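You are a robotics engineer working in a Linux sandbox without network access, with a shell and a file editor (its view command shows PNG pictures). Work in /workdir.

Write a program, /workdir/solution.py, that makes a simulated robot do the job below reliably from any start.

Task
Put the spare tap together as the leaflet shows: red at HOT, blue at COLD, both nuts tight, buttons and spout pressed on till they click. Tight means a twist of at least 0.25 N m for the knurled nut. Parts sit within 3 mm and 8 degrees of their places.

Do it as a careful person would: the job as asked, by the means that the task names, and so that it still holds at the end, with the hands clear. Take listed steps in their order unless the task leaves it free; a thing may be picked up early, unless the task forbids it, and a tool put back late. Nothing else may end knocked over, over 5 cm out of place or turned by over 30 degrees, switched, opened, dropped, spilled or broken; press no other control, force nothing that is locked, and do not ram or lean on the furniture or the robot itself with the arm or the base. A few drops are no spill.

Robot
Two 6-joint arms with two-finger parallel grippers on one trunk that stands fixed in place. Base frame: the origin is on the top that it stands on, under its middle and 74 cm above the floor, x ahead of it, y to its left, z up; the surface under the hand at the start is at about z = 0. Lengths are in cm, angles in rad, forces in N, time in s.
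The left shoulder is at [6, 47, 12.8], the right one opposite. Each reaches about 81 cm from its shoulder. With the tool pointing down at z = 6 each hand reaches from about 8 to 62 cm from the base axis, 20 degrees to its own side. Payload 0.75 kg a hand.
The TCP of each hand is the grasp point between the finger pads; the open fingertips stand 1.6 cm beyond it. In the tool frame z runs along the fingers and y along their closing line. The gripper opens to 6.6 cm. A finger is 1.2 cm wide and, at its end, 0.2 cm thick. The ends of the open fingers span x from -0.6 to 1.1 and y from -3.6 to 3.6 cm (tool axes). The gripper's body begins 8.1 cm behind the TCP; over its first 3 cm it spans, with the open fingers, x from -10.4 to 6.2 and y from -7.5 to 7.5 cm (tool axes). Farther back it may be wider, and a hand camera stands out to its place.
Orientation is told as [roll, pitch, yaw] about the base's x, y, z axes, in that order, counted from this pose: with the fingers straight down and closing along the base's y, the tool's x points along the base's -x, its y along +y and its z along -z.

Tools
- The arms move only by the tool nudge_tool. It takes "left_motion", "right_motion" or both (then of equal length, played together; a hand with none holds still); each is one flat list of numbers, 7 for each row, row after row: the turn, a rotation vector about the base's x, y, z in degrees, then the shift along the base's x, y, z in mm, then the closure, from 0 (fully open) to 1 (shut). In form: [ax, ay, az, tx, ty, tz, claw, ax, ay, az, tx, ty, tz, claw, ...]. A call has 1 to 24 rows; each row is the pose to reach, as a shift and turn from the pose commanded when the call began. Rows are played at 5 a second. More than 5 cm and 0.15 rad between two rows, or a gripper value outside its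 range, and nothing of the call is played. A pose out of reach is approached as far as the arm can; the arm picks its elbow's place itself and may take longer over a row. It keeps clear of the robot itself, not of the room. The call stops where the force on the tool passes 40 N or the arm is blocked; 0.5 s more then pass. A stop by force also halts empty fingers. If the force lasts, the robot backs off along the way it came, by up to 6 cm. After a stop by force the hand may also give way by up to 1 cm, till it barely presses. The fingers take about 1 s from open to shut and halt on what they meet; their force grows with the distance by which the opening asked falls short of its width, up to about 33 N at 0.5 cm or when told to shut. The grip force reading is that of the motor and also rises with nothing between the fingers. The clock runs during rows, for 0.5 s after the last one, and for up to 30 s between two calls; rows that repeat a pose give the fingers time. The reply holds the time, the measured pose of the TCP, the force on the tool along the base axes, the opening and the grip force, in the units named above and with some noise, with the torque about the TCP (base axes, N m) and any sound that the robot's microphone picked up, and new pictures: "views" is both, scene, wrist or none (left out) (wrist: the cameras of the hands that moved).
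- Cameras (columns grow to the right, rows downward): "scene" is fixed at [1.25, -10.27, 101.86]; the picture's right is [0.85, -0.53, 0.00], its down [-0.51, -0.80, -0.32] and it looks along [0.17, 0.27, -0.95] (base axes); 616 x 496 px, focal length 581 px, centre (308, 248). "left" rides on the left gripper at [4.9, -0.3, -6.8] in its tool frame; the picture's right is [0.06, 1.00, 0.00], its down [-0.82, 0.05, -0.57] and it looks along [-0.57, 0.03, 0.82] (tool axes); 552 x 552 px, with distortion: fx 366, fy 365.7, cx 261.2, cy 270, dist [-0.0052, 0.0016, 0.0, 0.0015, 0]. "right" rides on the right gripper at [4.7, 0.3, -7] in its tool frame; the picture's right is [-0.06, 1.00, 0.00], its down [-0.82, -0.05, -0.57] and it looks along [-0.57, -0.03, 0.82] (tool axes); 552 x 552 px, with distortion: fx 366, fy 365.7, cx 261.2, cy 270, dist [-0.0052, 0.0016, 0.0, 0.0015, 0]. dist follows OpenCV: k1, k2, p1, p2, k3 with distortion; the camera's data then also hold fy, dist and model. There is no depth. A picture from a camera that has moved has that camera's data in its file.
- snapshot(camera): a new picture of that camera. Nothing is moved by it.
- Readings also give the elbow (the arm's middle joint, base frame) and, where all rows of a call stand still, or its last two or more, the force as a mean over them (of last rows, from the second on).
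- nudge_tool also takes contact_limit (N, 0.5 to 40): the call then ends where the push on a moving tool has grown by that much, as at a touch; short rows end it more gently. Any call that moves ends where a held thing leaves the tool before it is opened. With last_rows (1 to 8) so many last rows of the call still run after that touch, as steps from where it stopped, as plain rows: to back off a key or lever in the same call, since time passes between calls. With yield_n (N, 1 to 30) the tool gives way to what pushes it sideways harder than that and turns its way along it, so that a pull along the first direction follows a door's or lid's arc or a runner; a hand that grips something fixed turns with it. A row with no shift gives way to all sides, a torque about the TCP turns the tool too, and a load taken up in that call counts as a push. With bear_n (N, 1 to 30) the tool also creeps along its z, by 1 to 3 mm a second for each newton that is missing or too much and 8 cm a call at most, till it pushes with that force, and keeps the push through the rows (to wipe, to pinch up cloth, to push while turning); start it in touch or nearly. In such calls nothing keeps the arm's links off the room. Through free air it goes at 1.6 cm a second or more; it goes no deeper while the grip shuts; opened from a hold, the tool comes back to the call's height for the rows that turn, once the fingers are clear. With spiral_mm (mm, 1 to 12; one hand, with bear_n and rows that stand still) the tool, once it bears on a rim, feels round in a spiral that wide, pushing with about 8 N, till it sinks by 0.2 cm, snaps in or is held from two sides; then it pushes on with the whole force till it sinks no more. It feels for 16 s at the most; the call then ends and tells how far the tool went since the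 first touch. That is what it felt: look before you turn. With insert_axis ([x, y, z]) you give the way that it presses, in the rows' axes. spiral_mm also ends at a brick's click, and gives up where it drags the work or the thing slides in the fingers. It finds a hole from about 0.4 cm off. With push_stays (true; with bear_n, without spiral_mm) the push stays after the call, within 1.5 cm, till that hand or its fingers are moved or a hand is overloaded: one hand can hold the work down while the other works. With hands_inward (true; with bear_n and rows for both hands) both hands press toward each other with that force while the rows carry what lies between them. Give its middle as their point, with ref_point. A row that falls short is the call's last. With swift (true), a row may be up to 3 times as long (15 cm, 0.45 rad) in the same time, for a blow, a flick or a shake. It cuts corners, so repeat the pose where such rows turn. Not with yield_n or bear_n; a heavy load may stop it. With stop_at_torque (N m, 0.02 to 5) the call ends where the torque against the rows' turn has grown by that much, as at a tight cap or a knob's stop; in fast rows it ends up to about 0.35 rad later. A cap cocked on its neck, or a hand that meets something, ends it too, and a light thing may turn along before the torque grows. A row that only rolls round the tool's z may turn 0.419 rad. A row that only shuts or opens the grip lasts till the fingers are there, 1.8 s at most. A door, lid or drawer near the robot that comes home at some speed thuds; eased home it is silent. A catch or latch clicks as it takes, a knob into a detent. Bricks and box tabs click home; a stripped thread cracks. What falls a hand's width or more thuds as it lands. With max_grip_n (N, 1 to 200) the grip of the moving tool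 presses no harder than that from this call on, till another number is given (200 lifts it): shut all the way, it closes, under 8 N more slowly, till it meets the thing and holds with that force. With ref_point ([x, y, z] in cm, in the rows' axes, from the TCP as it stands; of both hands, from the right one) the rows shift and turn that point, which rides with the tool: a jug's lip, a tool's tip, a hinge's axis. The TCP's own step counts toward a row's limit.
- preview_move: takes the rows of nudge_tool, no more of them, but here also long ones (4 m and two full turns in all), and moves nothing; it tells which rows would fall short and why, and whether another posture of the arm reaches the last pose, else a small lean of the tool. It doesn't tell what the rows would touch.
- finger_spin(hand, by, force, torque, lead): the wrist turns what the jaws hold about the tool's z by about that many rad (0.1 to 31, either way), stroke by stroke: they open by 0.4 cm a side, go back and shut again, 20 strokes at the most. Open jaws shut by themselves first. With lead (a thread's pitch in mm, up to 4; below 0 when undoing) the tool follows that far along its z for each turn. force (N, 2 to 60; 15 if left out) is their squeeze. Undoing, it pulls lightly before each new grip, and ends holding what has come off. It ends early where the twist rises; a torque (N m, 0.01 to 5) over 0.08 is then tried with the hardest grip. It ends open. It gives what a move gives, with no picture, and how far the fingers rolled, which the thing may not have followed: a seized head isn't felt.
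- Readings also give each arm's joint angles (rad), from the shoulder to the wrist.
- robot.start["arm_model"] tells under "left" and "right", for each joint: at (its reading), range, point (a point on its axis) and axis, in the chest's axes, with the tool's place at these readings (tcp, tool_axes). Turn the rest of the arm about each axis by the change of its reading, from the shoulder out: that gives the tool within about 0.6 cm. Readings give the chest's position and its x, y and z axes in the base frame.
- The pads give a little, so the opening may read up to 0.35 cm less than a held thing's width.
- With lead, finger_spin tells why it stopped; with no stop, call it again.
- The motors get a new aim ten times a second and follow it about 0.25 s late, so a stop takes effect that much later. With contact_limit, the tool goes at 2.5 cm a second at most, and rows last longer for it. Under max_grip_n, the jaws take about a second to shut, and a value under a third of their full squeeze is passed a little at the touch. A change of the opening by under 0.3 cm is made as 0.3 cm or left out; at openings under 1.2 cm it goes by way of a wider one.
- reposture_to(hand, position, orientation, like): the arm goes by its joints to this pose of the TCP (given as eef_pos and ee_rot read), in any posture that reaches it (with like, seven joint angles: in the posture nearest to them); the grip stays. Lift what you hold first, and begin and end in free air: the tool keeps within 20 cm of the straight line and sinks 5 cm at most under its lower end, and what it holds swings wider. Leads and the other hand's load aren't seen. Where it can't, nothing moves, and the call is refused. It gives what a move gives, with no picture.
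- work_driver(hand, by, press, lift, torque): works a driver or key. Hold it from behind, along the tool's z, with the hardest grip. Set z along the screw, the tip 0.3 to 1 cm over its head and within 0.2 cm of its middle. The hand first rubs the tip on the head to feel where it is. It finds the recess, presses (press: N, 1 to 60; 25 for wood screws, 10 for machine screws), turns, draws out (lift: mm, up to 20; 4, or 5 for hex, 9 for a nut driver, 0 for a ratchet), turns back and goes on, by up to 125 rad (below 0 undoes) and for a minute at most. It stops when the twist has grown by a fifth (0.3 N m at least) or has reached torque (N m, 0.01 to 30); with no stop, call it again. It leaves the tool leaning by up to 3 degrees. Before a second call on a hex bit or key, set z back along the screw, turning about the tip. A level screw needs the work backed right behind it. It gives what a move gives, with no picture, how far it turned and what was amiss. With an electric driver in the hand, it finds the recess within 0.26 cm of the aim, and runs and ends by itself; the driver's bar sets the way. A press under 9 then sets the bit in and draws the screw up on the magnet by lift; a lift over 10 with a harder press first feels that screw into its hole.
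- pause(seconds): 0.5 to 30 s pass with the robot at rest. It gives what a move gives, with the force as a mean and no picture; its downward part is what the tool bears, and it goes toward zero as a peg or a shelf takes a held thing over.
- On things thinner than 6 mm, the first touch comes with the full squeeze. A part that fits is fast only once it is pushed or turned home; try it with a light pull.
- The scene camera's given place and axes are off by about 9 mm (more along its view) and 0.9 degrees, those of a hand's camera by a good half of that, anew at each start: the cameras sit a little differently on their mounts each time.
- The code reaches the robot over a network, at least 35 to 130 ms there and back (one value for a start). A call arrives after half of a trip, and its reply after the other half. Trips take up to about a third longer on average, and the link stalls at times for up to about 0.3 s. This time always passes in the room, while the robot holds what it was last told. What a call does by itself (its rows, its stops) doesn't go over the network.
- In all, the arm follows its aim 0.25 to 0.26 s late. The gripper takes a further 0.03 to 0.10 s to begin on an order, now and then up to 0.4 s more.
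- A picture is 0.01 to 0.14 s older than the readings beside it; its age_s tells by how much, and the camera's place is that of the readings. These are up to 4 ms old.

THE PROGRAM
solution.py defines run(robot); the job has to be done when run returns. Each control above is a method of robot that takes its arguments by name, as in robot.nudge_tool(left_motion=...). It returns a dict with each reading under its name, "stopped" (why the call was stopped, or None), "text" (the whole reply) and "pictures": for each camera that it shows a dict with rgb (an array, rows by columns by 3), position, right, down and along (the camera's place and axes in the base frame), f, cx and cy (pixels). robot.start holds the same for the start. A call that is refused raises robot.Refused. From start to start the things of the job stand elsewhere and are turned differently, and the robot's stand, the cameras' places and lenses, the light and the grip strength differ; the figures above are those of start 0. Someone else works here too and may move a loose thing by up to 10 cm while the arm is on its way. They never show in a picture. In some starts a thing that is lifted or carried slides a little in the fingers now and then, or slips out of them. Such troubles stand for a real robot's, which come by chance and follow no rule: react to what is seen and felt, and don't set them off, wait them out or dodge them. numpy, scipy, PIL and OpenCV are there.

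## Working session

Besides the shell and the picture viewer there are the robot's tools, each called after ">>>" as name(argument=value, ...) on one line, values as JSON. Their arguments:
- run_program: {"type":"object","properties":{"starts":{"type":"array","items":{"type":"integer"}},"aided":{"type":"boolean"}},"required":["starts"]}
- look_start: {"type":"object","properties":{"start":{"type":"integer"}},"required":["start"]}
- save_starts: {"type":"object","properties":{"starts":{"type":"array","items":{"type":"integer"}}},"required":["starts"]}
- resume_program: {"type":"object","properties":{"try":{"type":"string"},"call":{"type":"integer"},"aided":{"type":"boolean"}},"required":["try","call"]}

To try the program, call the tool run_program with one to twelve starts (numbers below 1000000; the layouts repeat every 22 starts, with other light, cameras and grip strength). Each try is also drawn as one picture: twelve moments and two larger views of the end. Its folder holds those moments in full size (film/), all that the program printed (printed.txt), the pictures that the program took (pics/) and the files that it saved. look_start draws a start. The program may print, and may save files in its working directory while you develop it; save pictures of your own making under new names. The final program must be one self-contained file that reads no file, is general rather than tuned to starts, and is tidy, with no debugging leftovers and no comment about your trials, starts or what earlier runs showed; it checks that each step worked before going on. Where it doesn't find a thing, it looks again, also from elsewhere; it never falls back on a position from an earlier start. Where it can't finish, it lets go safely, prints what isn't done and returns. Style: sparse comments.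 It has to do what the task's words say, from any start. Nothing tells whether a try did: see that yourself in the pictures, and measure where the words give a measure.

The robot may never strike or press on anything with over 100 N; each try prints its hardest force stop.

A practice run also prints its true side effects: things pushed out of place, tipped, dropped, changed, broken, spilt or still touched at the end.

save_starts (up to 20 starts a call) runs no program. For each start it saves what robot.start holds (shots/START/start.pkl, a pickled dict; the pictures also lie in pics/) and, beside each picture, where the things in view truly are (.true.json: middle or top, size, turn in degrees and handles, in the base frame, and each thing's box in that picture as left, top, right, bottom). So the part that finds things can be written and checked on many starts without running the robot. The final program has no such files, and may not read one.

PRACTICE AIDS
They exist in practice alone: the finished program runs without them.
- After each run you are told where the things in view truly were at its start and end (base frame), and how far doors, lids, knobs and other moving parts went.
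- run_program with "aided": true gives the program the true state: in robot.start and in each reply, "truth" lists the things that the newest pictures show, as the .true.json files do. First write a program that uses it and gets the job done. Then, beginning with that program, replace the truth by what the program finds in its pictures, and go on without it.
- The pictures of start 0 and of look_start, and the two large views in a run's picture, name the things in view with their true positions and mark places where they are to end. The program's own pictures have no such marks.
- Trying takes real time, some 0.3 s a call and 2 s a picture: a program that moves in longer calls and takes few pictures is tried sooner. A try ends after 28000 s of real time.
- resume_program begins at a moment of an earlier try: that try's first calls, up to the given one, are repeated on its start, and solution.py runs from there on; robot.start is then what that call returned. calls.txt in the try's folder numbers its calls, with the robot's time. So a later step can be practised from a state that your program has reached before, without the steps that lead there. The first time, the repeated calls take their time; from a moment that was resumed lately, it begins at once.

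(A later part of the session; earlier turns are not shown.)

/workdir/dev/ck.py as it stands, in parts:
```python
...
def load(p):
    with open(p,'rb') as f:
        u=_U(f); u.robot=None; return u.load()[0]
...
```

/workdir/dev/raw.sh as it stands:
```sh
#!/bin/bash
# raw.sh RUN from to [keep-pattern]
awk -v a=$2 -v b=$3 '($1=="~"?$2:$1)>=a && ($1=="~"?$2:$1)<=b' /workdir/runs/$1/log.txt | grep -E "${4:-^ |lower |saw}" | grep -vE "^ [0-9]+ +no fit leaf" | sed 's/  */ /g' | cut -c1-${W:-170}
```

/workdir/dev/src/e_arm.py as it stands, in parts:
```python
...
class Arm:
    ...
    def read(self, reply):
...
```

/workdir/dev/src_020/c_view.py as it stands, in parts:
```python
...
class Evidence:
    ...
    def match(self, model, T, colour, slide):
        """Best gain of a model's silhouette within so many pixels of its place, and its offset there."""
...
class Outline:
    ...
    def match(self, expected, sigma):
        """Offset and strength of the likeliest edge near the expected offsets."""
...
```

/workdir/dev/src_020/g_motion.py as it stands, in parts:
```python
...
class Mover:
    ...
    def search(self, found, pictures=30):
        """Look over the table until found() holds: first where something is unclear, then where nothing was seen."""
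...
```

```bash
cd /workdir && dev/raw.sh 021_start80 640 700 | grep -v "^~" | cut -c1-170 | head -30; echo; dev/raw.sh 021_start83 700 865 | grep -v "^~" | grep -v "no fit\|saw" | cut -c1-170 | head -70
```

```text
 641 lowered flange [-1.07 0.66 0.78 -0.03 0.4 0.05] [ 0.3 1.8 15.7]
 642 held True [-0.14 -0.01 -1.4 0.04 -0.89 0.22] 5.35 q 0.95
 647 placed flange True [-0.47 0.42 0.23 0.03 -0.17 0.01]
 647 CHECKPOINT 11
 647 plan spout [30. -8.73 2.17] 8 26 cost 2.5 ('right', -52, array([35.09, 4.77, 5.31]), True)
 659 pick spout right [ 0.52 1.04 -0.14 0.18 0.76 -0.01] [-1.7 -0.7 1.3]
 660 gap 4.37 32.7
 663 saw spout q 0.47 n 62 chi 35 d 12 [-1.53 17.98 2.87 10.83 0.83 -1.09]
 663 refind best 64 q 0.70 plain 33 q 0.51
 663 held True [ 0.58 -0.23 0.38 -0.36 -19.41 0.34] 4.37 q 0.70
 666 refind best 117 q 0.85 plain 7 q 0.22
 666 held True [ 1.17 0.09 0.91 1.57 -50.83 -1.14] 4.37 q 0.85
 666 TROUBLE the spout has moved in the fingers
 667 TEXT nudge_tool ['heard: thud', 'stopped in row 11 (right hand): the held thing left the tool; the commanded pose is now the measured one']
 667 TROUBLE the arm was stopped
 667 remove spout [21.59 2.52 28.51]
 689 new spout [ 19.13 -13.59 6.82] yaw 114 tilt 4 q 0.51 trust 0.37
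 689 plan spout [ 19.13 -13.59 6.82] 32 26 cost 1.0 ('left', -8, array([35.09, 4.78, 5.31]), True)
 692 no fit spout vis 1.00 bare 0.77 q 0.02 n 3 d 22
 692 remove spout [ 19.13 -13.59 6.82]
 692 TROUBLE the spout is not where it was
 699 no fit handle vis 0.53 bare 0.00 q 0.00 n 5 d 26

 700 lowered flange [-0.01 -0.48 1.05 0.16 0.13 -0.21] [-1.4 1. 16.8]
 701 refind best 197 q 0.94 plain 196 q 0.94
 701 held True [ 0.89 0.04 -2.46 -0.15 0.83 0.04] 5.37 q 0.94
 706 placed flange True [ 0.81 -0.49 0.23 -0.39 2.15 -0.24]
 706 CHECKPOINT 11
 706 plan spout [ 24.03 -34.57 2.14] 2 25 cost 6.7 ('right', 90, array([ 5.58, -18.43, 2.19]), False)
 714 pick spout right [-0.04 -0.43 -0.3 -0.02 0.04 -0.09] [0.1 0.8 2.2]
 715 gap 4.08 32.9
 718 held True [ 0.23 -0.03 -0.65 0.06 0.22 -0.13] 4.08 q 0.89
 721 held True [ 0.45 0.06 -0.27 -0.18 -4.18 -0.02] 4.08 q 0.93
 729 plan spout [ 11.99 -15.03 2.26] 6 25 cost 1.4 ('right', -52, array([35.34, -4.89, 5.27]), True)
 742 pick spout right [-0.47 -0.32 0.56 -0.08 0.69 0.25] [-1.2 -0.4 1.3]
 743 gap 4.35 33.0
 746 refind best 110 q 0.83 plain 3 q 0.16
 746 held True [ 1.18 0.09 -0.78 0.55 -28.55 0.52] 4.37 q 0.83
 747 TEXT nudge_tool ['stopped in row 12 (right hand): the held thing left the tool; the commanded pose is now the measured one']
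 747 TROUBLE the arm was stopped
 747 remove spout [ 19.85 -13.02 17.42]
 751 new spout [ 9.98 -7.95 2.4 ] yaw -86 tilt 91 q 0.84 trust 0.75
 751 plan spout [ 9.98 -7.95 2.4 ] 6 25 cost 8.0 ('right', -90, array([ 4.72, -15.24, 2.19]), False)
 760 pick spout right [-0.24 0.3 0.52 -0.18 -0.08 -0.06] [-1. 0.1 2. ]
 761 gap 4.08 32.6
 764 held True [-0.09 0.08 -0.57 -0.19 -0.67 0.42] 4.08 q 0.94
 765 TEXT nudge_tool ['stopped in row 8 (right hand): the held thing left the tool; the commanded pose is now the measured one']
 765 TROUBLE the arm was stopped
 765 remove spout [ 10.76 -13.74 6.98]
 769 new spout [ 13.36 -11.63 2.3 ] yaw -118 tilt 89 q 0.86 trust 0.79
 769 plan spout [ 13.36 -11.63 2.3 ] 2 25 cost 7.9 ('right', -90, array([ 4.72, -15.24, 2.19]), False)
 782 pick spout right [-0.48 -0.39 0.1 -0.54 0.33 -0.36] [-0.8 -4.3 -0.2]
 783 gap 4.08 32.7
 786 held True [ 0.83 0.01 0.02 0.21 -0.47 0.11] 4.08 q 0.91
 788 held True [ 0.88 0.03 -0.05 0.26 -0.44 0.12] 4.08 q 0.95
 798 plan spout [ 11.97 -14.88 2.25] 11 25 cost 1.7 ('left', -60, array([35.34, -4.89, 5.27]), True)
 813 pick spout left [ 0.13 -0.41 -0.45 -0.48 0.47 -0.19] [-1.2 5.7 -0.1]
 814 gap 4.37 33.0
 816 TEXT nudge_tool ['stopped in row 3 (left hand): the held thing left the tool; the commanded pose is now the measured one']
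 816 TROUBLE the arm was stopped
 818 remove spout [30.29 -0.82 15.89]
 818 TROUBLE the spout slipped out
 825 new spout [ 12.27 -15.26 2.17] yaw 130 tilt 90 q 0.86 trust 0.80
 825 plan spout [ 12.27 -15.26 2.17] 10 25 cost 1.7 ('left', -60, array([35.34, -4.89, 5.27]), True)
 842 pick spout left [ 0.29 0.54 0.45 -1.01 -0.52 -0.11] [0.8 0.6 2.4]
 843 gap 4.37 32.3
 846 refind best 70 q 0.75 plain 21 q 0.49
 846 held True [ 0.95 0.12 -0.42 -0.71 -18.93 -0.46] 4.35 q 0.75
 849 refind best 108 q 0.81 plain 4 q 0.17
 849 held True [ 1.38 -0.03 -0.43 -1.28 -46.23 0.63] 4.37 q 0.81
 849 TROUBLE the spout has moved in the fingers
 851 refind best 50 q 0.78 plain 3 q 0.13
 851 held True [ 1.95 0.07 2.41 -0.46 -6.65 0.06] 4.35 q 0.78
 851 TROUBLE the spout has moved in the fingers
 853 TEXT nudge_tool ['stopped in row 7 (left hand): the arm was blocked; the commanded pose is now the measured one']
 853 TROUBLE the arm was stopped
 855 TEXT nudge_tool ['stopped in row 6 (left hand): the arm was blocked; the commanded pose is now the measured one']
 855 TROUBLE the arm was stopped
 856 GAVE UP the arm was stopped
 859 refind best 80 q 0.75 plain 2 q 0.14
 859 held True [ 1.53 0.07 1.85 -0.71 -28.22 -0.58] 4.35 q 0.75
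 859 TROUBLE the spout has moved in the fingers
 862 refind best 113 q 0.86 plain 8 q 0.23
 862 held True [ 1.74 0.01 1.39 0.52 -58.32 -0.36] 4.37 q 0.86
 862 TROUBLE the spout has moved in the fingers
 863 TEXT nudge_tool ['stopped in row 11 (left hand): the held thing left the tool; the commanded pose is now the measured one']
 863 TROUBLE the arm was stopped
 863 remove spout [ 8.93 -17.86 14.46]
 863 cpu 64.980566534
```

```bash
cd /workdir && cat > dev/t26.py <<'EOF'
import pickle,sys,numpy as np,glob,os,re
def calls(r):
    f=open(f'{r}/calls.pkl','rb'); out=[]
    while True:
        try: out.append(pickle.load(f))
        except EOFError: return out
for run in sorted(glob.glob('/workdir/runs/0*_start*')):
    if os.path.basename(run)[:3] not in sys.argv[1:]: continue
    C=calls(run); L=open(run+'/log.txt').read().splitlines(); out=[]; base=[]
    for n,l in enumerate(L):
        m=re.match(r' (\d+) pick (\D+?) (left|right) ',l)
        if m:
            i=int(m[1]); h=m[3]
            if i+3>=len(C): continue
            fz=np.mean([C[k][2][h+'_force'][2] for k in (i+2,i+3)])
            if m[2]!='spout': base.append(fz); continue
            sw=[]
            for l2 in L[n+1:]:
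                if re.search(' (plan|placed|CHECKPOINT) ',l2): break
                if ' held ' in l2: sw.append(round(float(l2.split('[')[1].split(']')[0].split()[4])))
                if 'left the tool' in l2: sw.append('LOST')
            out.append('%.1f g%.2f f%.0f %s'%(fz,C[i+1][2][h+'_finger_gap'],C[i+1][2][h+'_finger_force'],sw))
    print(os.path.basename(run)[-7:],'others %.1f'%np.median(base) if base else '',' | '.join(out))
EOF
python dev/t26.py 019 020 021 | cut -c1-260
```

```text
start48 others -4.2 -8.5 g4.07 f30 [-1, -1] | -9.0 g4.37 f30 [1, -3, -4, -1]
start49 others -4.6 -10.1 g4.37 f33 [7, 6] | -9.1 g4.37 f33 [1, 0, 0, 3]
start53 others -4.2 
start54 others -4.5 -8.9 g4.38 f24 [0, 0, 0, 1]
start58 others -4.4 -9.1 g4.37 f28 [-1, -2, -2, 0]
start59 others -4.0 -9.4 g4.37 f33 [1, 0, 0, 3]
start60 others -3.7 -1.0 g5.55 f0 [] | -8.2 g4.07 f30 [0, 0] | -8.1 g4.37 f30 [1, -1, -1, 1]
start61 others -3.8 -9.4 g4.06 f29 [0, 0] | -9.2 g4.38 f29 [0, 0, 0, 4]
start62 others -4.1 -8.5 g4.36 f33 [8, 0] | -8.4 g4.36 f33 [-28, -31, -36, -35]
start63 others -4.2 -8.8 g4.37 f33 [-5, -5, -5, -1]
start64 others -4.4 -9.2 g4.37 f29 [10, 10] | -8.4 g4.37 f29 [2, 2, 2] | -8.5 g4.37 f28 [1, 1, 1, 1]
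start65 others -3.7 -7.6 g4.35 f30 [0, 0] | -8.7 g4.39 f30 [0, -3, -4, 0]
start53 others -4.3 -5.6 g4.08 f26 [-1, -10] | -7.6 g4.08 f26 [-1, -1] | -8.4 g4.39 f26 [-12, -12, -12, -7]
start66 others -4.5 -8.7 g4.38 f33 [3, 3] | -8.7 g4.38 f33 [1, 0, 0, 10, 10, 13, 14, 17]
start67 others -4.2 -8.9 g4.08 f33 [-1, -1] | -9.1 g4.37 f33 [1, 0, 0, 4]
start68 others -3.4 
start69 others -3.9 -9.2 g4.07 f33 [-1, -1] | -9.2 g4.37 f33 [-1, -9, -9, -1, -1, 2, 4, 13, 13, 14, 15, 19]
start70 others -4.0 -9.1 g4.06 f33 [0, 0] | -9.5 g4.38 f32 [0, -1, 0, 1, 1, 3, 3, 10]
start71 others -4.5 -8.4 g4.07 f32 [-1, 0] | -8.4 g4.37 f32 [-7, -7, -7, 2, 2, 8, 9, 10, 12, 14]
start72 others -3.8 -9.4 g4.07 f33 [-1, -1] | -9.6 g4.37 f33 [0, 0, 0, 5]
start73 others -4.7 -8.2 g4.36 f27 [-2, -2] | -8.8 g4.36 f27 [0, 0, 0, 7]
start74 others -4.2 -8.8 g4.37 f29 [-2, -27, -27, -21]
start75 others -4.2 Traceback (most recent call last):
  File "/workdir/dev/t26.py", line 20, in <module>
    if ' held ' in l2: sw.append(round(float(l2.split('[')[1].split(']')[0].split()[4])))
                                       ~~~~~^^^^^^^^^^^^^^^^^^^^^^^^^^^^^^^^^^^^^^^^^^^
ValueError: could not convert string to float: '(right'
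```

```bash
cd /workdir; wc -l dev/src/*.py; ls runs | tail -15
```

```text
   205 dev/src/a_geom.py
   134 dev/src/b_models.py
   290 dev/src/c_view.py
    61 dev/src/d_kin.py
   302 dev/src/e_arm.py
   290 dev/src/f_world.py
   195 dev/src/g_motion.py
   141 dev/src/h_plan.py
   437 dev/src/i_job.py
  2055 total
020_start74
020_start75
020_start76
021_start66
021_start68
021_start75
021_start77
021_start78
021_start79
021_start80
021_start81
021_start82
021_start83
021_start84
021_start85
```

```bash
cd /workdir; cat dev/src/a_geom.py dev/src/b_models.py
```

```text
"""Assemble the spare tap. Lengths are in cm; poses are 4x4 matrices."""
import copy
import itertools
from contextlib import suppress

import cv2
import numpy as np
from scipy.linalg import block_diag
from scipy.sparse.csgraph import dijkstra
from scipy.spatial.transform import Rotation

norm = np.linalg.norm
rad = np.radians
EX, EY, EZ = np.eye(3)


# ---------------------------------------------------------------- geometry

def unit(v):
    return v / (norm(v, axis=-1, keepdims=True) + 1e-12)


def rot(v):
    x, y, z = v
    a = np.sqrt(x * x + y * y + z * z) + 1e-12
    k = np.array([[0, -z, y], [z, 0, -x], [-y, x, 0]]) / a
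    return np.eye(3) + np.sin(a) * k + (1 - np.cos(a)) * k @ k


def rotvec(R):
    return Rotation.from_matrix(R[:3, :3]).as_rotvec()


def pose(p=(0, 0, 0), R=None):
    T = np.eye(4)
    T[:3, 3] = p
    if R is not None:
        T[:3, :3] = R
    return T


def turn(axis, degrees):
    return pose(R=rot(axis * rad(degrees)))


def inv(T):
    return pose(-T[:3, :3].T @ T[:3, 3], T[:3, :3].T)


def apply(T, p):
    return np.asarray(p) @ T[:3, :3].T + T[:3, 3]


def twist(x):
    return pose(x[:3], rot(x[3:]))


def untwist(T):
    return np.r_[T[:3, 3], rotvec(T)]


def shifted(T, d):
    return pose(T[:3, 3] + d, T[:3, :3])


def blend(A, B, s):
    return pose(A[:3, 3] * (1 - s) + B[:3, 3] * s, rot(rotvec(B[:3, :3] @ A[:3, :3].T) * s) @ A[:3, :3])


def distance(A, B):
    return norm(A[:3, 3] - B[:3, 3])


def angle(A, B):
    return np.degrees(np.arccos(np.clip((np.sum(A[:3, :3] * B[:3, :3]) - 1) / 2, -1, 1)))


def tilt(T):
    return np.degrees(np.arccos(np.clip(T[2, 2], -1, 1)))


def heading(T):
    return np.degrees(np.arctan2(T[1, 0] - T[0, 1], T[0, 0] + T[1, 1]))


def standing(x, y, yaw=0.0, z=0.0):
    return pose((x, y, z), rot(EZ * rad(yaw)))


def adjoint(T):
    """Maps a small twist in T's own frame to the frame that T is given in."""
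    A = np.zeros((6, 6))
    A[:3, :3] = A[3:, 3:] = T[:3, :3]
    A[:3, 3:] = np.cross(T[:3, 3], T[:3, :3].T).T
    return A


def thin_out(points, cell):
    return points[np.unique(np.round(points / cell), axis=0, return_index=True)[1]]


def spread(shift, degrees, T=None):
    """Covariance of a twist with these deviations; with T they are along the base's axes, for a twist of T."""
    cov = np.diag(np.r_[np.broadcast_to(shift, 3), rad(np.broadcast_to(degrees, 3))] ** 2)
    A = np.eye(6) if T is None else adjoint(pose(R=T[:3, :3].T))
    return A @ cov @ A.T


# ------------------------------------------------------------ solid models

TABLE, BRASS, WHITE, RED, BLUE, WOOD, DARK, HOLE = range(8)


def circle(r, z, n=28):
    a = (np.arange(n) + 0.5) * 2 * np.pi / n
    return np.c_[1.004 * r * np.cos(a), 1.004 * r * np.sin(a), np.full(n, z)]


def rect(hx, hy, z, r=0.0):
    steps = (0.0, 45.0, 90.0) if r else (0.0,)
    return np.array([[sx * (hx - r) + r * np.cos(rad(90 * k + a)), sy * (hy - r) + r * np.sin(rad(90 * k + a)), z]
                     for k, (sx, sy) in enumerate(((1, 1), (-1, 1), (-1, -1), (1, -1))) for a in steps])


class Model:
    """Convex pieces for ray casting and collisions, and points along their edges for fitting."""

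    def __init__(self, spacing=0.2):
        self.spacing = spacing
        self.pieces, self.edges, self.holes = [], [], []

    def loft(self, rings, material, at=(0, 0, 0), convex=True, fitted=True, creases=()):
        """Add a solid through these rings of points. The rings named as creases show as lines from near by."""
        V = np.array(rings, float) + at
        nxt = np.roll(V, -1, 1)
        side = unit(np.cross(nxt[1:] - V[:-1], V[1:] - nxt[:-1]) * np.sign(
            np.cross(V[0] - V[0].mean(0), nxt[0] - V[0]).sum(0) @ (V[1].mean(0) - V[0].mean(0))))
        cap = unit(np.cross(V - V.mean(1, keepdims=True), nxt - V).sum(1))
        cap *= np.sign(cap[0] @ (V[1].mean(0) - V[0].mean(0)))
        for a, b in [(0, len(V) - 1)] if convex else [(k, k + 1) for k in range(len(V) - 1)]:
            pts = V[a:b + 1].reshape(-1, 3)
            n = np.vstack([side[a:b].reshape(-1, 3), -cap[a], cap[b]])
            centre = pts.mean(0)
            self.pieces.append((n, (pts @ n.T).max(0), material, centre, norm(pts - centre, axis=1).max(), pts))
        if fitted:
            faces = np.concatenate([np.broadcast_to(-cap[0], V[:1].shape), side, np.broadcast_to(cap[-1], V[:1].shape)])
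            for k in range(len(V)):
                self._edge(V[k], nxt[k], faces[k], faces[k + 1], material, k in creases)
            self._edge(V[:-1], V[1:], np.roll(side, 1, 1), side, material, False)
        return self

    def box(self, lo, hi, material, fitted=True):
        c, h = (np.array(lo) + hi) / 2, (np.array(hi) - lo) / 2
        return self.loft([rect(h[0], h[1], -h[2]), rect(h[0], h[1], h[2])], material, c, fitted=fitted, creases=(1,))

    def hole(self, ring, up=1.0):
        n = np.broadcast_to(EZ * up, ring.shape)
        a, b = ring, np.roll(ring, -1, 0)
        self._edge(a, b, n, unit(np.cross(EZ, b - a)), HOLE, False)
        self.holes.append((ring, EZ * up))
        return self

    def _edge(self, a, b, n1, n2, material, sharp):
        rows = np.concatenate([a, b, n1, n2], -1).reshape(-1, 12)
        self.edges.append(np.c_[rows, np.tile((material, sharp), (len(rows), 1))])

    def done(self):
        E = np.vstack(self.edges)
        length = norm(E[:, 3:6] - E[:, :3], axis=1)
        count = np.maximum(1, np.round(length / self.spacing)).astype(int)
        self.edge_of = i = np.repeat(np.arange(len(E)), count)
        self.share = np.concatenate([(np.arange(c) + 0.5) / c for c in count])[:, None]
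        self.points = E[i, :3] * (1 - self.share) + E[i, 3:6] * self.share
        self.tangent = unit(E[i, 3:6] - E[i, :3])
        self.n1, self.n2, self.material = E[i, 6:9], E[i, 9:12], E[i, 12].astype(int)
        self.length, self.sharp = (length / count)[i], E[i, 13] > 0
        self.corners = np.vstack([p[5] for p in self.pieces])
        self.centre = (self.corners.min(0) + self.corners.max(0)) / 2
        self.radius = norm(self.corners - self.centre, axis=1).max()
        self.probes = np.vstack([0.75 * p[5][::1 + len(p[5]) // 24] + 0.25 * p[3] for p in self.pieces])
        self.skin = thin_out(self.points, 0.6)
        return self

    def cast(self, origin, rays):
        """Distance and material of the first hit of each unit ray."""
        depth, material = np.full(len(rays), np.inf), np.zeros(len(rays), int)
        for n, d, mat, centre, radius, _ in self.pieces:
            c = centre - origin
            i = np.flatnonzero(c @ c - np.maximum(rays @ c, 0) ** 2 < radius ** 2)
            if len(i):
                slope = rays[i] @ n.T + 1e-12
                t = (d - n @ origin) / slope
                enter = np.where(slope < 0, t, -np.inf).max(1)
                hit = (enter < np.where(slope > 0, t, np.inf).min(1)) & (enter > 0) & (enter < depth[i])
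                depth[i[hit]], material[i[hit]] = enter[hit], mat
        return depth, material

    def clearance(self, points, limit=3.0):
        """Roughly the distance of each point from the model, up to the limit."""
        out = np.full(len(points), float(limit))
        for n, d, _, centre, radius, _ in self.pieces:
            i = np.flatnonzero(((points - centre) ** 2).sum(1) < (radius + limit) ** 2)
            if len(i):
                out[i] = np.minimum(out[i], (points[i] @ n.T - d).max(1))
        return out


DECK_TOP, SEAT_SPACING = 4.0, 10.0
FULL_GAP = 6.6
PINCH = np.array([0.35, 0.0, 1.25])  # where the fingertips meet a part, in the tool frame


def deck_model():
    m = Model(0.35).loft([rect(4.5, 14.5, 2.3, 0.15), rect(4.5, 14.5, 3.9, 0.15), rect(4.4, 14.4, DECK_TOP, 0.1)], WHITE)
    for side in (-1, 0, 1):
        at = (0, side * SEAT_SPACING, DECK_TOP)
        m.loft([rect(2.2, 2.2, 0, 0.24), rect(2.2, 2.2, 0.42, 0.24), rect(2.12, 2.12, 0.5, 0.16)], BRASS, at)
        if side:
            m.loft([circle(1.55, 0.5), circle(1.55, 2.13), circle(1.44, 2.24)], BRASS, at)
            m.box((-4.5, 13.5 * side - 1, 0), (4.5, 13.5 * side + 1, 2.3), WOOD, fitted=False)
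            m.box((-1.1, 15.6 * side - 1.1, 0), (1.1, 15.6 * side + 1.1, 0.3), WHITE, fitted=False)
        else:
            m.loft([rect(0.87, 0.87, 0.5), rect(0.87, 0.87, 3.48), rect(0.67, 0.67, 3.68)], BRASS, at)
    return m


def leaflet_model():
    side = [(-9.6, 0.1), (-9.3, 0.1), (4.8, 26.3), (4.5, 26.3)]
    m = Model(0.8).loft([[(y, -x, z) for y, z in side] for x in (-21.1, 21.1)], WHITE)
    return m.box((-9.3, -21.1, 0), (9.6, 21.1, 0.3), WHITE, fitted=False)


def spout_stand_model():
    m = Model(0.3).box((-4, -6.25, 0), (4, 6.25, 1.4), WOOD)
    for y in (-2.75, 2.75):  # the peg is at one of these two places
        m.box((-0.8, y - 0.8, 1.4), (0.8, y + 0.8, 3.3), WOOD, fitted=False)
    return m


def cartridge_model(colour):
    m = Model(0.15).loft([circle(1.04, 0), circle(1.04, 1.7)], colour, creases=(1,))
    m.box((-1.44, -0.24, 1.1), (1.44, 0.24, 1.72), BRASS)
    m.loft([circle(0.65, 1.7, 16), circle(0.65, 3.07, 16)], BRASS)
    m.box((-0.38, -0.38, 3.07), (0.38, 0.38, 5.3), BRASS)
    return m.loft([circle(0.31, 5.3, 12), circle(0.31, 6.08, 12), circle(0.21, 6.25, 12)], BRASS, creases=(2,))


def slab_model(half, height, bevel, inset, foot=0.0):
    rings = [rect(half, half, foot, 0.25), rect(half, half, height - bevel, 0.25), rect(half - inset, half - inset, height, 0.22)]
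    return Model(0.15).loft(rings, BRASS, creases=(1, 2))


def disc_model(colour, *profile):
    return Model(0.15).loft([circle(radius, z) for radius, z in profile], colour, creases=(len(profile) - 1,))


def spout_model():
    m = Model(0.25).loft([rect(2.02, 2.02, 0, 0.2), rect(2.02, 2.02, 8.4, 0.2)], BRASS, creases=(0,))
    cap = [(2.04, 8.25, 0.2), (2.19, 8.4, 0.25), (2.19, 9.53, 0.25), (1.87, 9.97, 0.1)]
    m.loft([rect(half, half, z, r) for half, z, r in cap], BRASS, creases=(2, 3))
    outer = [(-1.9, 8.26), (-3.7, 9.61), (-5.6, 10.41), (-7.6, 10.63), (-9.5, 10.21), (-11.0, 9.26), (-12.15, 7.91)]
    inner = [(-1.9, 5.6), (-3.8, 7.76), (-5.6, 8.8), (-7.4, 9.17), (-9.0, 8.9), (-10.3, 8.14), (-11.11, 7.21)]
    w = 1.48
    m.loft([[(a, w, b), (a, -w, b), (c, -w, d), (c, w, d)] for (a, b), (c, d) in zip(outer, inner)], BRASS, convex=False)
    return m.loft([circle(0.65, 6.6, 8), circle(0.65, 7.7, 8)], DARK, (-10.7, 0, 0), fitted=False)


def finger_model(gap, root=-5.6):
    m = Model(0.15)
    for side in (1, -1):
        rings = []
        for z in (root, 1.6):
            t = (1.6 - z) / 4.1
            x0, x1, y0, y1 = -0.13 - 1.485 * t, 0.87 + 0.81 * t, gap / 2 + 0.415 * t, gap / 2 + 0.16 + 1.82 * t
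            rings.append([(x1, side * y1, z), (x0, side * y1, z), (x0, side * y0, z), (x1, side * y0, z)])
        m.loft(rings, DARK)
    m.done()
    m.n1[m.points[:, 2] < -2.2] = 0  # only the tapered ends are fitted
    return m


def block(lo, hi, cell=1.6):
    """Points that fill a box."""
    axes = [np.linspace(a, b, 2 + int((b - a) / cell)) for a, b in zip(lo, hi)]
    return np.stack(np.meshgrid(*axes), -1).reshape(-1, 3)


PALM = np.vstack([block((-3, -7.5, -11.1), (3, 7.5, -8.1), 2.2), block((-11.2, -2.4, -13.5), (-6, 2.4, -8.1), 2.8),
                  block((3, -1, -8.5), (6.2, 1, -6.0), 2.6), block((-3.5, -3.5, -22), (3.5, 3.5, -14), 4.1)])


def hand_points(gap):
    tips = block((0, 0, -1), (1, 1, 1), 0.6)
    points = []
    for z in (1.6, 1.0, 0.2, -1.0, -2.5, -4.0, -6.0):
        t = (1.6 - max(z, -4.0)) / 4.1
        x = -0.13 - 1.485 * t + tips[:, 0] * (1 + 2.3 * t + (z < -3))
        y = np.sign(tips[:, 2] + 0.01) * (gap / 2 + 0.415 * t + np.round(tips[:, 1]) * (0.16 + 1.4 * t))
        points.append(np.unique(np.c_[x, y, np.full(len(x), z)], axis=0))
    return np.vstack(points + [PALM])


OPEN_HAND = hand_points(FULL_GAP)


class Kind:
    """A sort of thing: its shape, how many there are, and the turn about z that leaves it looking the same."""

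    def __init__(self, name, model, colour, count=1, symmetry=0, loose=True):
        self.name, self.model, self.colour = name, model.done(), colour
        self.count, self.symmetry, self.loose = count, symmetry, loose
        self.size = norm(model.corners[:, :2], axis=1).max()

    def resting(self, R):
        """The pose with that orientation in which it stands on the table, its middle over the origin."""
        middle = R[:3, :3] @ self.model.centre
        return shifted(R, -np.r_[middle[:2], apply(R, self.model.corners)[:, 2].min()])

    def variants(self, T, step=30):
        """The poses in which it looks the same."""
        return [T @ turn(EZ, yaw) for yaw in range(0, 360, self.symmetry or step)]


DECK = Kind("deck", deck_model(), WHITE, symmetry=180, loose=False)
LEAFLET = Kind("leaflet", leaflet_model(), WHITE, symmetry=360, loose=False)
SPOUT_STAND = Kind("spout stand", spout_stand_model(), WOOD, symmetry=180, loose=False)
CARTRIDGE_STAND = Kind("cartridge stand", Model(0.3).box((-5, -2.2, 0), (5, 2.2, 1.4), WOOD), WOOD, symmetry=180, loose=False)
RED_CARTRIDGE = Kind("red cartridge", cartridge_model(RED), RED, symmetry=180)
BLUE_CARTRIDGE = Kind("blue cartridge", cartridge_model(BLUE), BLUE, symmetry=180)
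NUT = Kind("nut", disc_model(BRASS, (1.86, 0), (1.94, 0.1), (1.94, 1.39), (1.87, 1.6)).hole(circle(0.8, 1.6)), BRASS, 2)
COVER = Kind("cover", slab_model(2.6, 3.3, 0.4, 0.3).hole(circle(0.755, 3.3)), BRASS, 2, 90)
HANDLE = Kind("handle", slab_model(2.2, 2.1, 0.2, 0.2, 0.68).hole(rect(0.445, 0.445, 2.1))
              .loft([circle(1.2, 0, 12), circle(1.2, 0.68, 12)], BRASS, fitted=False), BRASS, 2, 90)
RED_BUTTON = Kind("red button", disc_model(RED, (0.99, 0), (0.99, 0.91), (0.87, 1.17)), RED)
BLUE_BUTTON = Kind("blue button", disc_model(BLUE, (0.99, 0), (0.99, 0.91), (0.87, 1.17)), BLUE)
FLANGE = Kind("flange", slab_model(2.7, 1.3, 0.31, 0.3).hole(rect(0.968, 0.968, 1.3)), BRASS, 1, 90)
SPOUT = Kind("spout", spout_model(), BRASS, symmetry=360)
CARTRIDGES, BUTTONS = (RED_CARTRIDGE, BLUE_CARTRIDGE), (RED_BUTTON, BLUE_BUTTON)
ON_TABLE = (*CARTRIDGES, NUT, COVER, HANDLE, *BUTTONS, FLANGE, SPOUT, SPOUT_STAND, CARTRIDGE_STAND)
```

```bash
cd /workdir; cat dev/src/h_plan.py
```

```text
# ---------------------------------------------------------------- planning

# Height of each part's foot when it is home, and when it first meets what is already on the deck.
LEVEL = {RED_CARTRIDGE: 4.5, BLUE_CARTRIDGE: 4.5, NUT: 5.5, COVER: 4.0, HANDLE: 7.73,
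         RED_BUTTON: 10.0, BLUE_BUTTON: 10.0, FLANGE: 4.0, SPOUT: 5.3}
ENTRY = {RED_CARTRIDGE: 6.25, BLUE_CARTRIDGE: 6.25, NUT: 10.75, COVER: 10.75, HANDLE: 10.75,
         RED_BUTTON: 10.75, BLUE_BUTTON: 10.75, FLANGE: 7.7, SPOUT: 7.7}
SEATED = {RED_BUTTON: 0.5, BLUE_BUTTON: 0.5, SPOUT: 1.2}  # how high a push fit may stand before it is pressed


class Grip:
    """A pose of the tool in a part's frame. The fingers close along the part's y, turned by the yaw."""

    def __init__(self, point, width, yaw, lean, cost, spare=1.5):
        self.T = pose(point) @ turn(EZ, yaw) @ pose(R=DOWN) @ turn(EY, lean) @ pose(-PINCH)
        self.width, self.lean, self.cost = width, lean, cost
        self.opening = min(width + spare, FULL_GAP)


def grips_of(kind):
    leans = (0, -8, 8, -16, 16, -26, 26)
    if kind is SPOUT:
        grips = [Grip((-0.8, 0, 8.2), 4.04, yaw, lean, 0.03 * abs(lean)) for yaw in (0, 180) for lean in (*leans, -38, 38)]
        grips += [Grip((0, 0, 4.6), 4.04, yaw, lean, 0) for yaw in (90, 270) for lean in (-90, 90)]
        return grips + [Grip((0, 0, 9.6), 4.38, yaw, lean, 1 + (lean > 0), 0.7) for yaw in (90, 270) for lean in (-60, -52, 40, 52)]
    height, width = {NUT: (0.8, 3.9), COVER: (1.9, 5.2), HANDLE: (1.3, 4.4), FLANGE: (0.72, 5.4),
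                     RED_BUTTON: (0.78, 2.0), BLUE_BUTTON: (0.78, 2.0)}.get(kind, (4.0, 0.76))
    return [Grip((0, 0, height), width, yaw, lean, (lean / 14) ** 2 + (lean != 0))
            for yaw in range(0, 360, 90 if kind.symmetry else 30) for lean in leans]


GRIPS = {kind: grips_of(kind) for kind in LEVEL}


class Planner:
    """Chooses the arm and the grip for a part, and a stop on the table where no one grip serves at both ends."""

    def __init__(self, mover, thing, shunned=()):
        self.arms, self.thing, self.kind = mover.arms, thing, thing.kind
        self.obstacles, self.shunned = mover.world.obstacles([thing]), shunned
        self.known, self.clouds = {}, {}

    def strain(self, arm, T, grip, rise=0.0, leeway=0.0):
        """What it costs to have the tool at T and to get there; infinite where it cannot be done."""
        key = (arm, grip.opening, rise, *np.round(T[:3].ravel(), 2) + 0.0)
            self.known[key] = self._strain(arm, T, grip, rise, leeway)

    def _strain(self, arm, T, grip, rise, leeway):
        if T[2, 2] > -0.2:
            return np.inf
        slack = arm.slack(T)
        if slack >= -0.35 * leeway:
            way = [T, shifted(T, EZ * rise)] if rise else [T, arm.eased(backed(T, 2)), arm.eased(backed(T, 4.5))]
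            slack = min(slack, arm.slack(way[-1]))
        if slack < -0.35 * leeway:
            return np.inf
        if grip.opening not in self.clouds:
            self.clouds[grip.opening] = hand_points(grip.opening)[:-len(PALM)]
        room = np.inf
        for W in way:
            fingers, palm = apply(W, self.clouds[grip.opening]), apply(W, PALM)
            room = min(room, clearance(fingers, self.obstacles), clearance(palm, self.obstacles) - 0.7, palm[:, 2].min() - 0.7)
            if room < 0.12 - 3 * leeway or fingers[:, 2].min() < 0.1 - 3 * leeway:
                return np.inf
        shunned = sum(a is arm and distance(T, S) < 1.5 and angle(T, S) < 12 for a, S in self.shunned)
        return 3 * np.exp(-slack / 0.12) + 5 * np.exp(-room / 0.3) + 0.1 * abs(arm.solve(T)[5]) + 6 * shunned

    def holds(self, O, options):
        """Those (cost, arm, grip, ...) that also work with the part at O, the cheapest first."""
        costed = [(cost + self.strain(arm, O @ grip.T, grip), arm, grip, *rest) for cost, arm, grip, *rest in options]
        return sorted((o for o in costed if o[0] < np.inf), key=lambda o: o[0])

    def puts(self, goal, options):
        out, rise = [], ENTRY[self.kind] - LEVEL[self.kind] + 1.2
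        for cost, arm, grip in options:
            more, end = min(((self.strain(arm, G @ grip.T, grip, rise), G) for G in self.kind.variants(goal)), key=lambda o: o[0])
            if more < np.inf:
                out.append((cost + more, arm, grip, end))
        return out

    def spots(self, count=7):
        """Free places on the table, those in reach of both arms first."""
        size = self.kind.model.radius if self.kind is SPOUT else self.kind.size
        grid = np.array([(x, y, 0.8) for x in np.arange(9, 48, 1.5) for y in np.arange(-36, 37, 1.5)])
        room = np.min([model.clearance(apply(into, grid), 14) for model, into, _ in self.obstacles], 0) - size
        reach = np.max([norm((grid - arm.chain.shoulder)[:, :2], axis=1) for arm in self.arms], 0)
        merit = np.where(room > 1.5, np.minimum(room, 4.5) - 0.4 * np.maximum(reach - 51, 0), -np.inf)
        chosen = []
        while len(chosen) < count and merit.max() > -np.inf:
            chosen.append(grid[merit.argmax()] * [1, 1, 0])
            merit[norm(grid - chosen[-1], axis=1) < size + 2] = -np.inf
        return chosen

    def stops(self):
        kind = self.kind
        lying = [kind.resting(R) for R in SIDES] if kind is SPOUT else [kind.resting(np.eye(4))]
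        for rank, spot in enumerate(self.spots()):
            for rest, yaw in itertools.product(lying, range(0, 90 if kind in CARTRIDGES else kind.symmetry or 1, 15)):
                yield rank, pose(spot) @ turn(EZ, yaw) @ rest

    def plan(self, goal, aside=False):
        """The next move as (arm, grip, the part's pose at its end, whether that is the goal), or None."""
        every = [(grip.cost, arm, grip) for arm in self.arms for grip in GRIPS[self.kind]]
        picks = self.holds(self.thing.pose(), every)
        puts = self.puts(goal, every)
        best = min(((cost, (arm, grip, end, True)) for cost, arm, grip, end in self.puts(goal, [] if aside else picks)),
                   key=lambda o: o[0], default=(np.inf, None))
        for rank, stop in self.stops() if picks and (puts or aside) else ():
            detour = 5 + 0.3 * rank
            if detour + picks[0][0] + min((p[0] for p in puts), default=0) >= best[0]:
                break
            onward = min([o[0] for o in self.holds(stop, puts)] + [12 if aside else np.inf])
            for S in self.kind.variants(stop) if onward < np.inf else ():
                for cost, arm, grip in self.holds(S, picks)[:1]:
                    best = min(best, (detour + cost + onward, (arm, grip, S, False)), key=lambda o: o[0])
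        note("plan", self.kind.name, self.thing.middle(), len(picks), len(puts), "cost %.1f" % best[0], best[1] and (best[1][0].hand, best[1][1].lean, best[1][2][:3, 3], best[1][3]))  #D
        return best[1]

    def as_held(self, arm):
        grip = copy.copy(arm.grip)
        grip.T = inv(self.thing.local)
        return grip

    def carry(self, arm, goal):
        """Where to take a part that is already held, as (its pose there, whether that is the goal)."""
        grip = self.as_held(arm)
        for _, _, _, end in self.puts(goal, [(0, arm, grip)]) if goal is not None else ():
            return end, True
        stops = [(rank, S) for rank, stop in self.stops() for S in self.kind.variants(stop)]
        for lean in (0, 15, -15, 30, -30, 45, -45, 70, -70):  # a part that has swung far is left to drop flat
            options = [(rank, pose(S[:3, 3] * [1, 1, 0]) @ self.kind.resting(pose(R=S[:3, :3]) @ turn(grip.T[:3, 1], lean)) if lean else S)
                       for rank, S in stops]
            cost, end = min(((rank + self.strain(arm, S @ grip.T, grip), S) for rank, S in options),
                            key=lambda o: o[0], default=(np.inf, None))
            if cost < np.inf:
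                return end, False
        raise Trouble("there is no place to put the " + self.kind.name)
```

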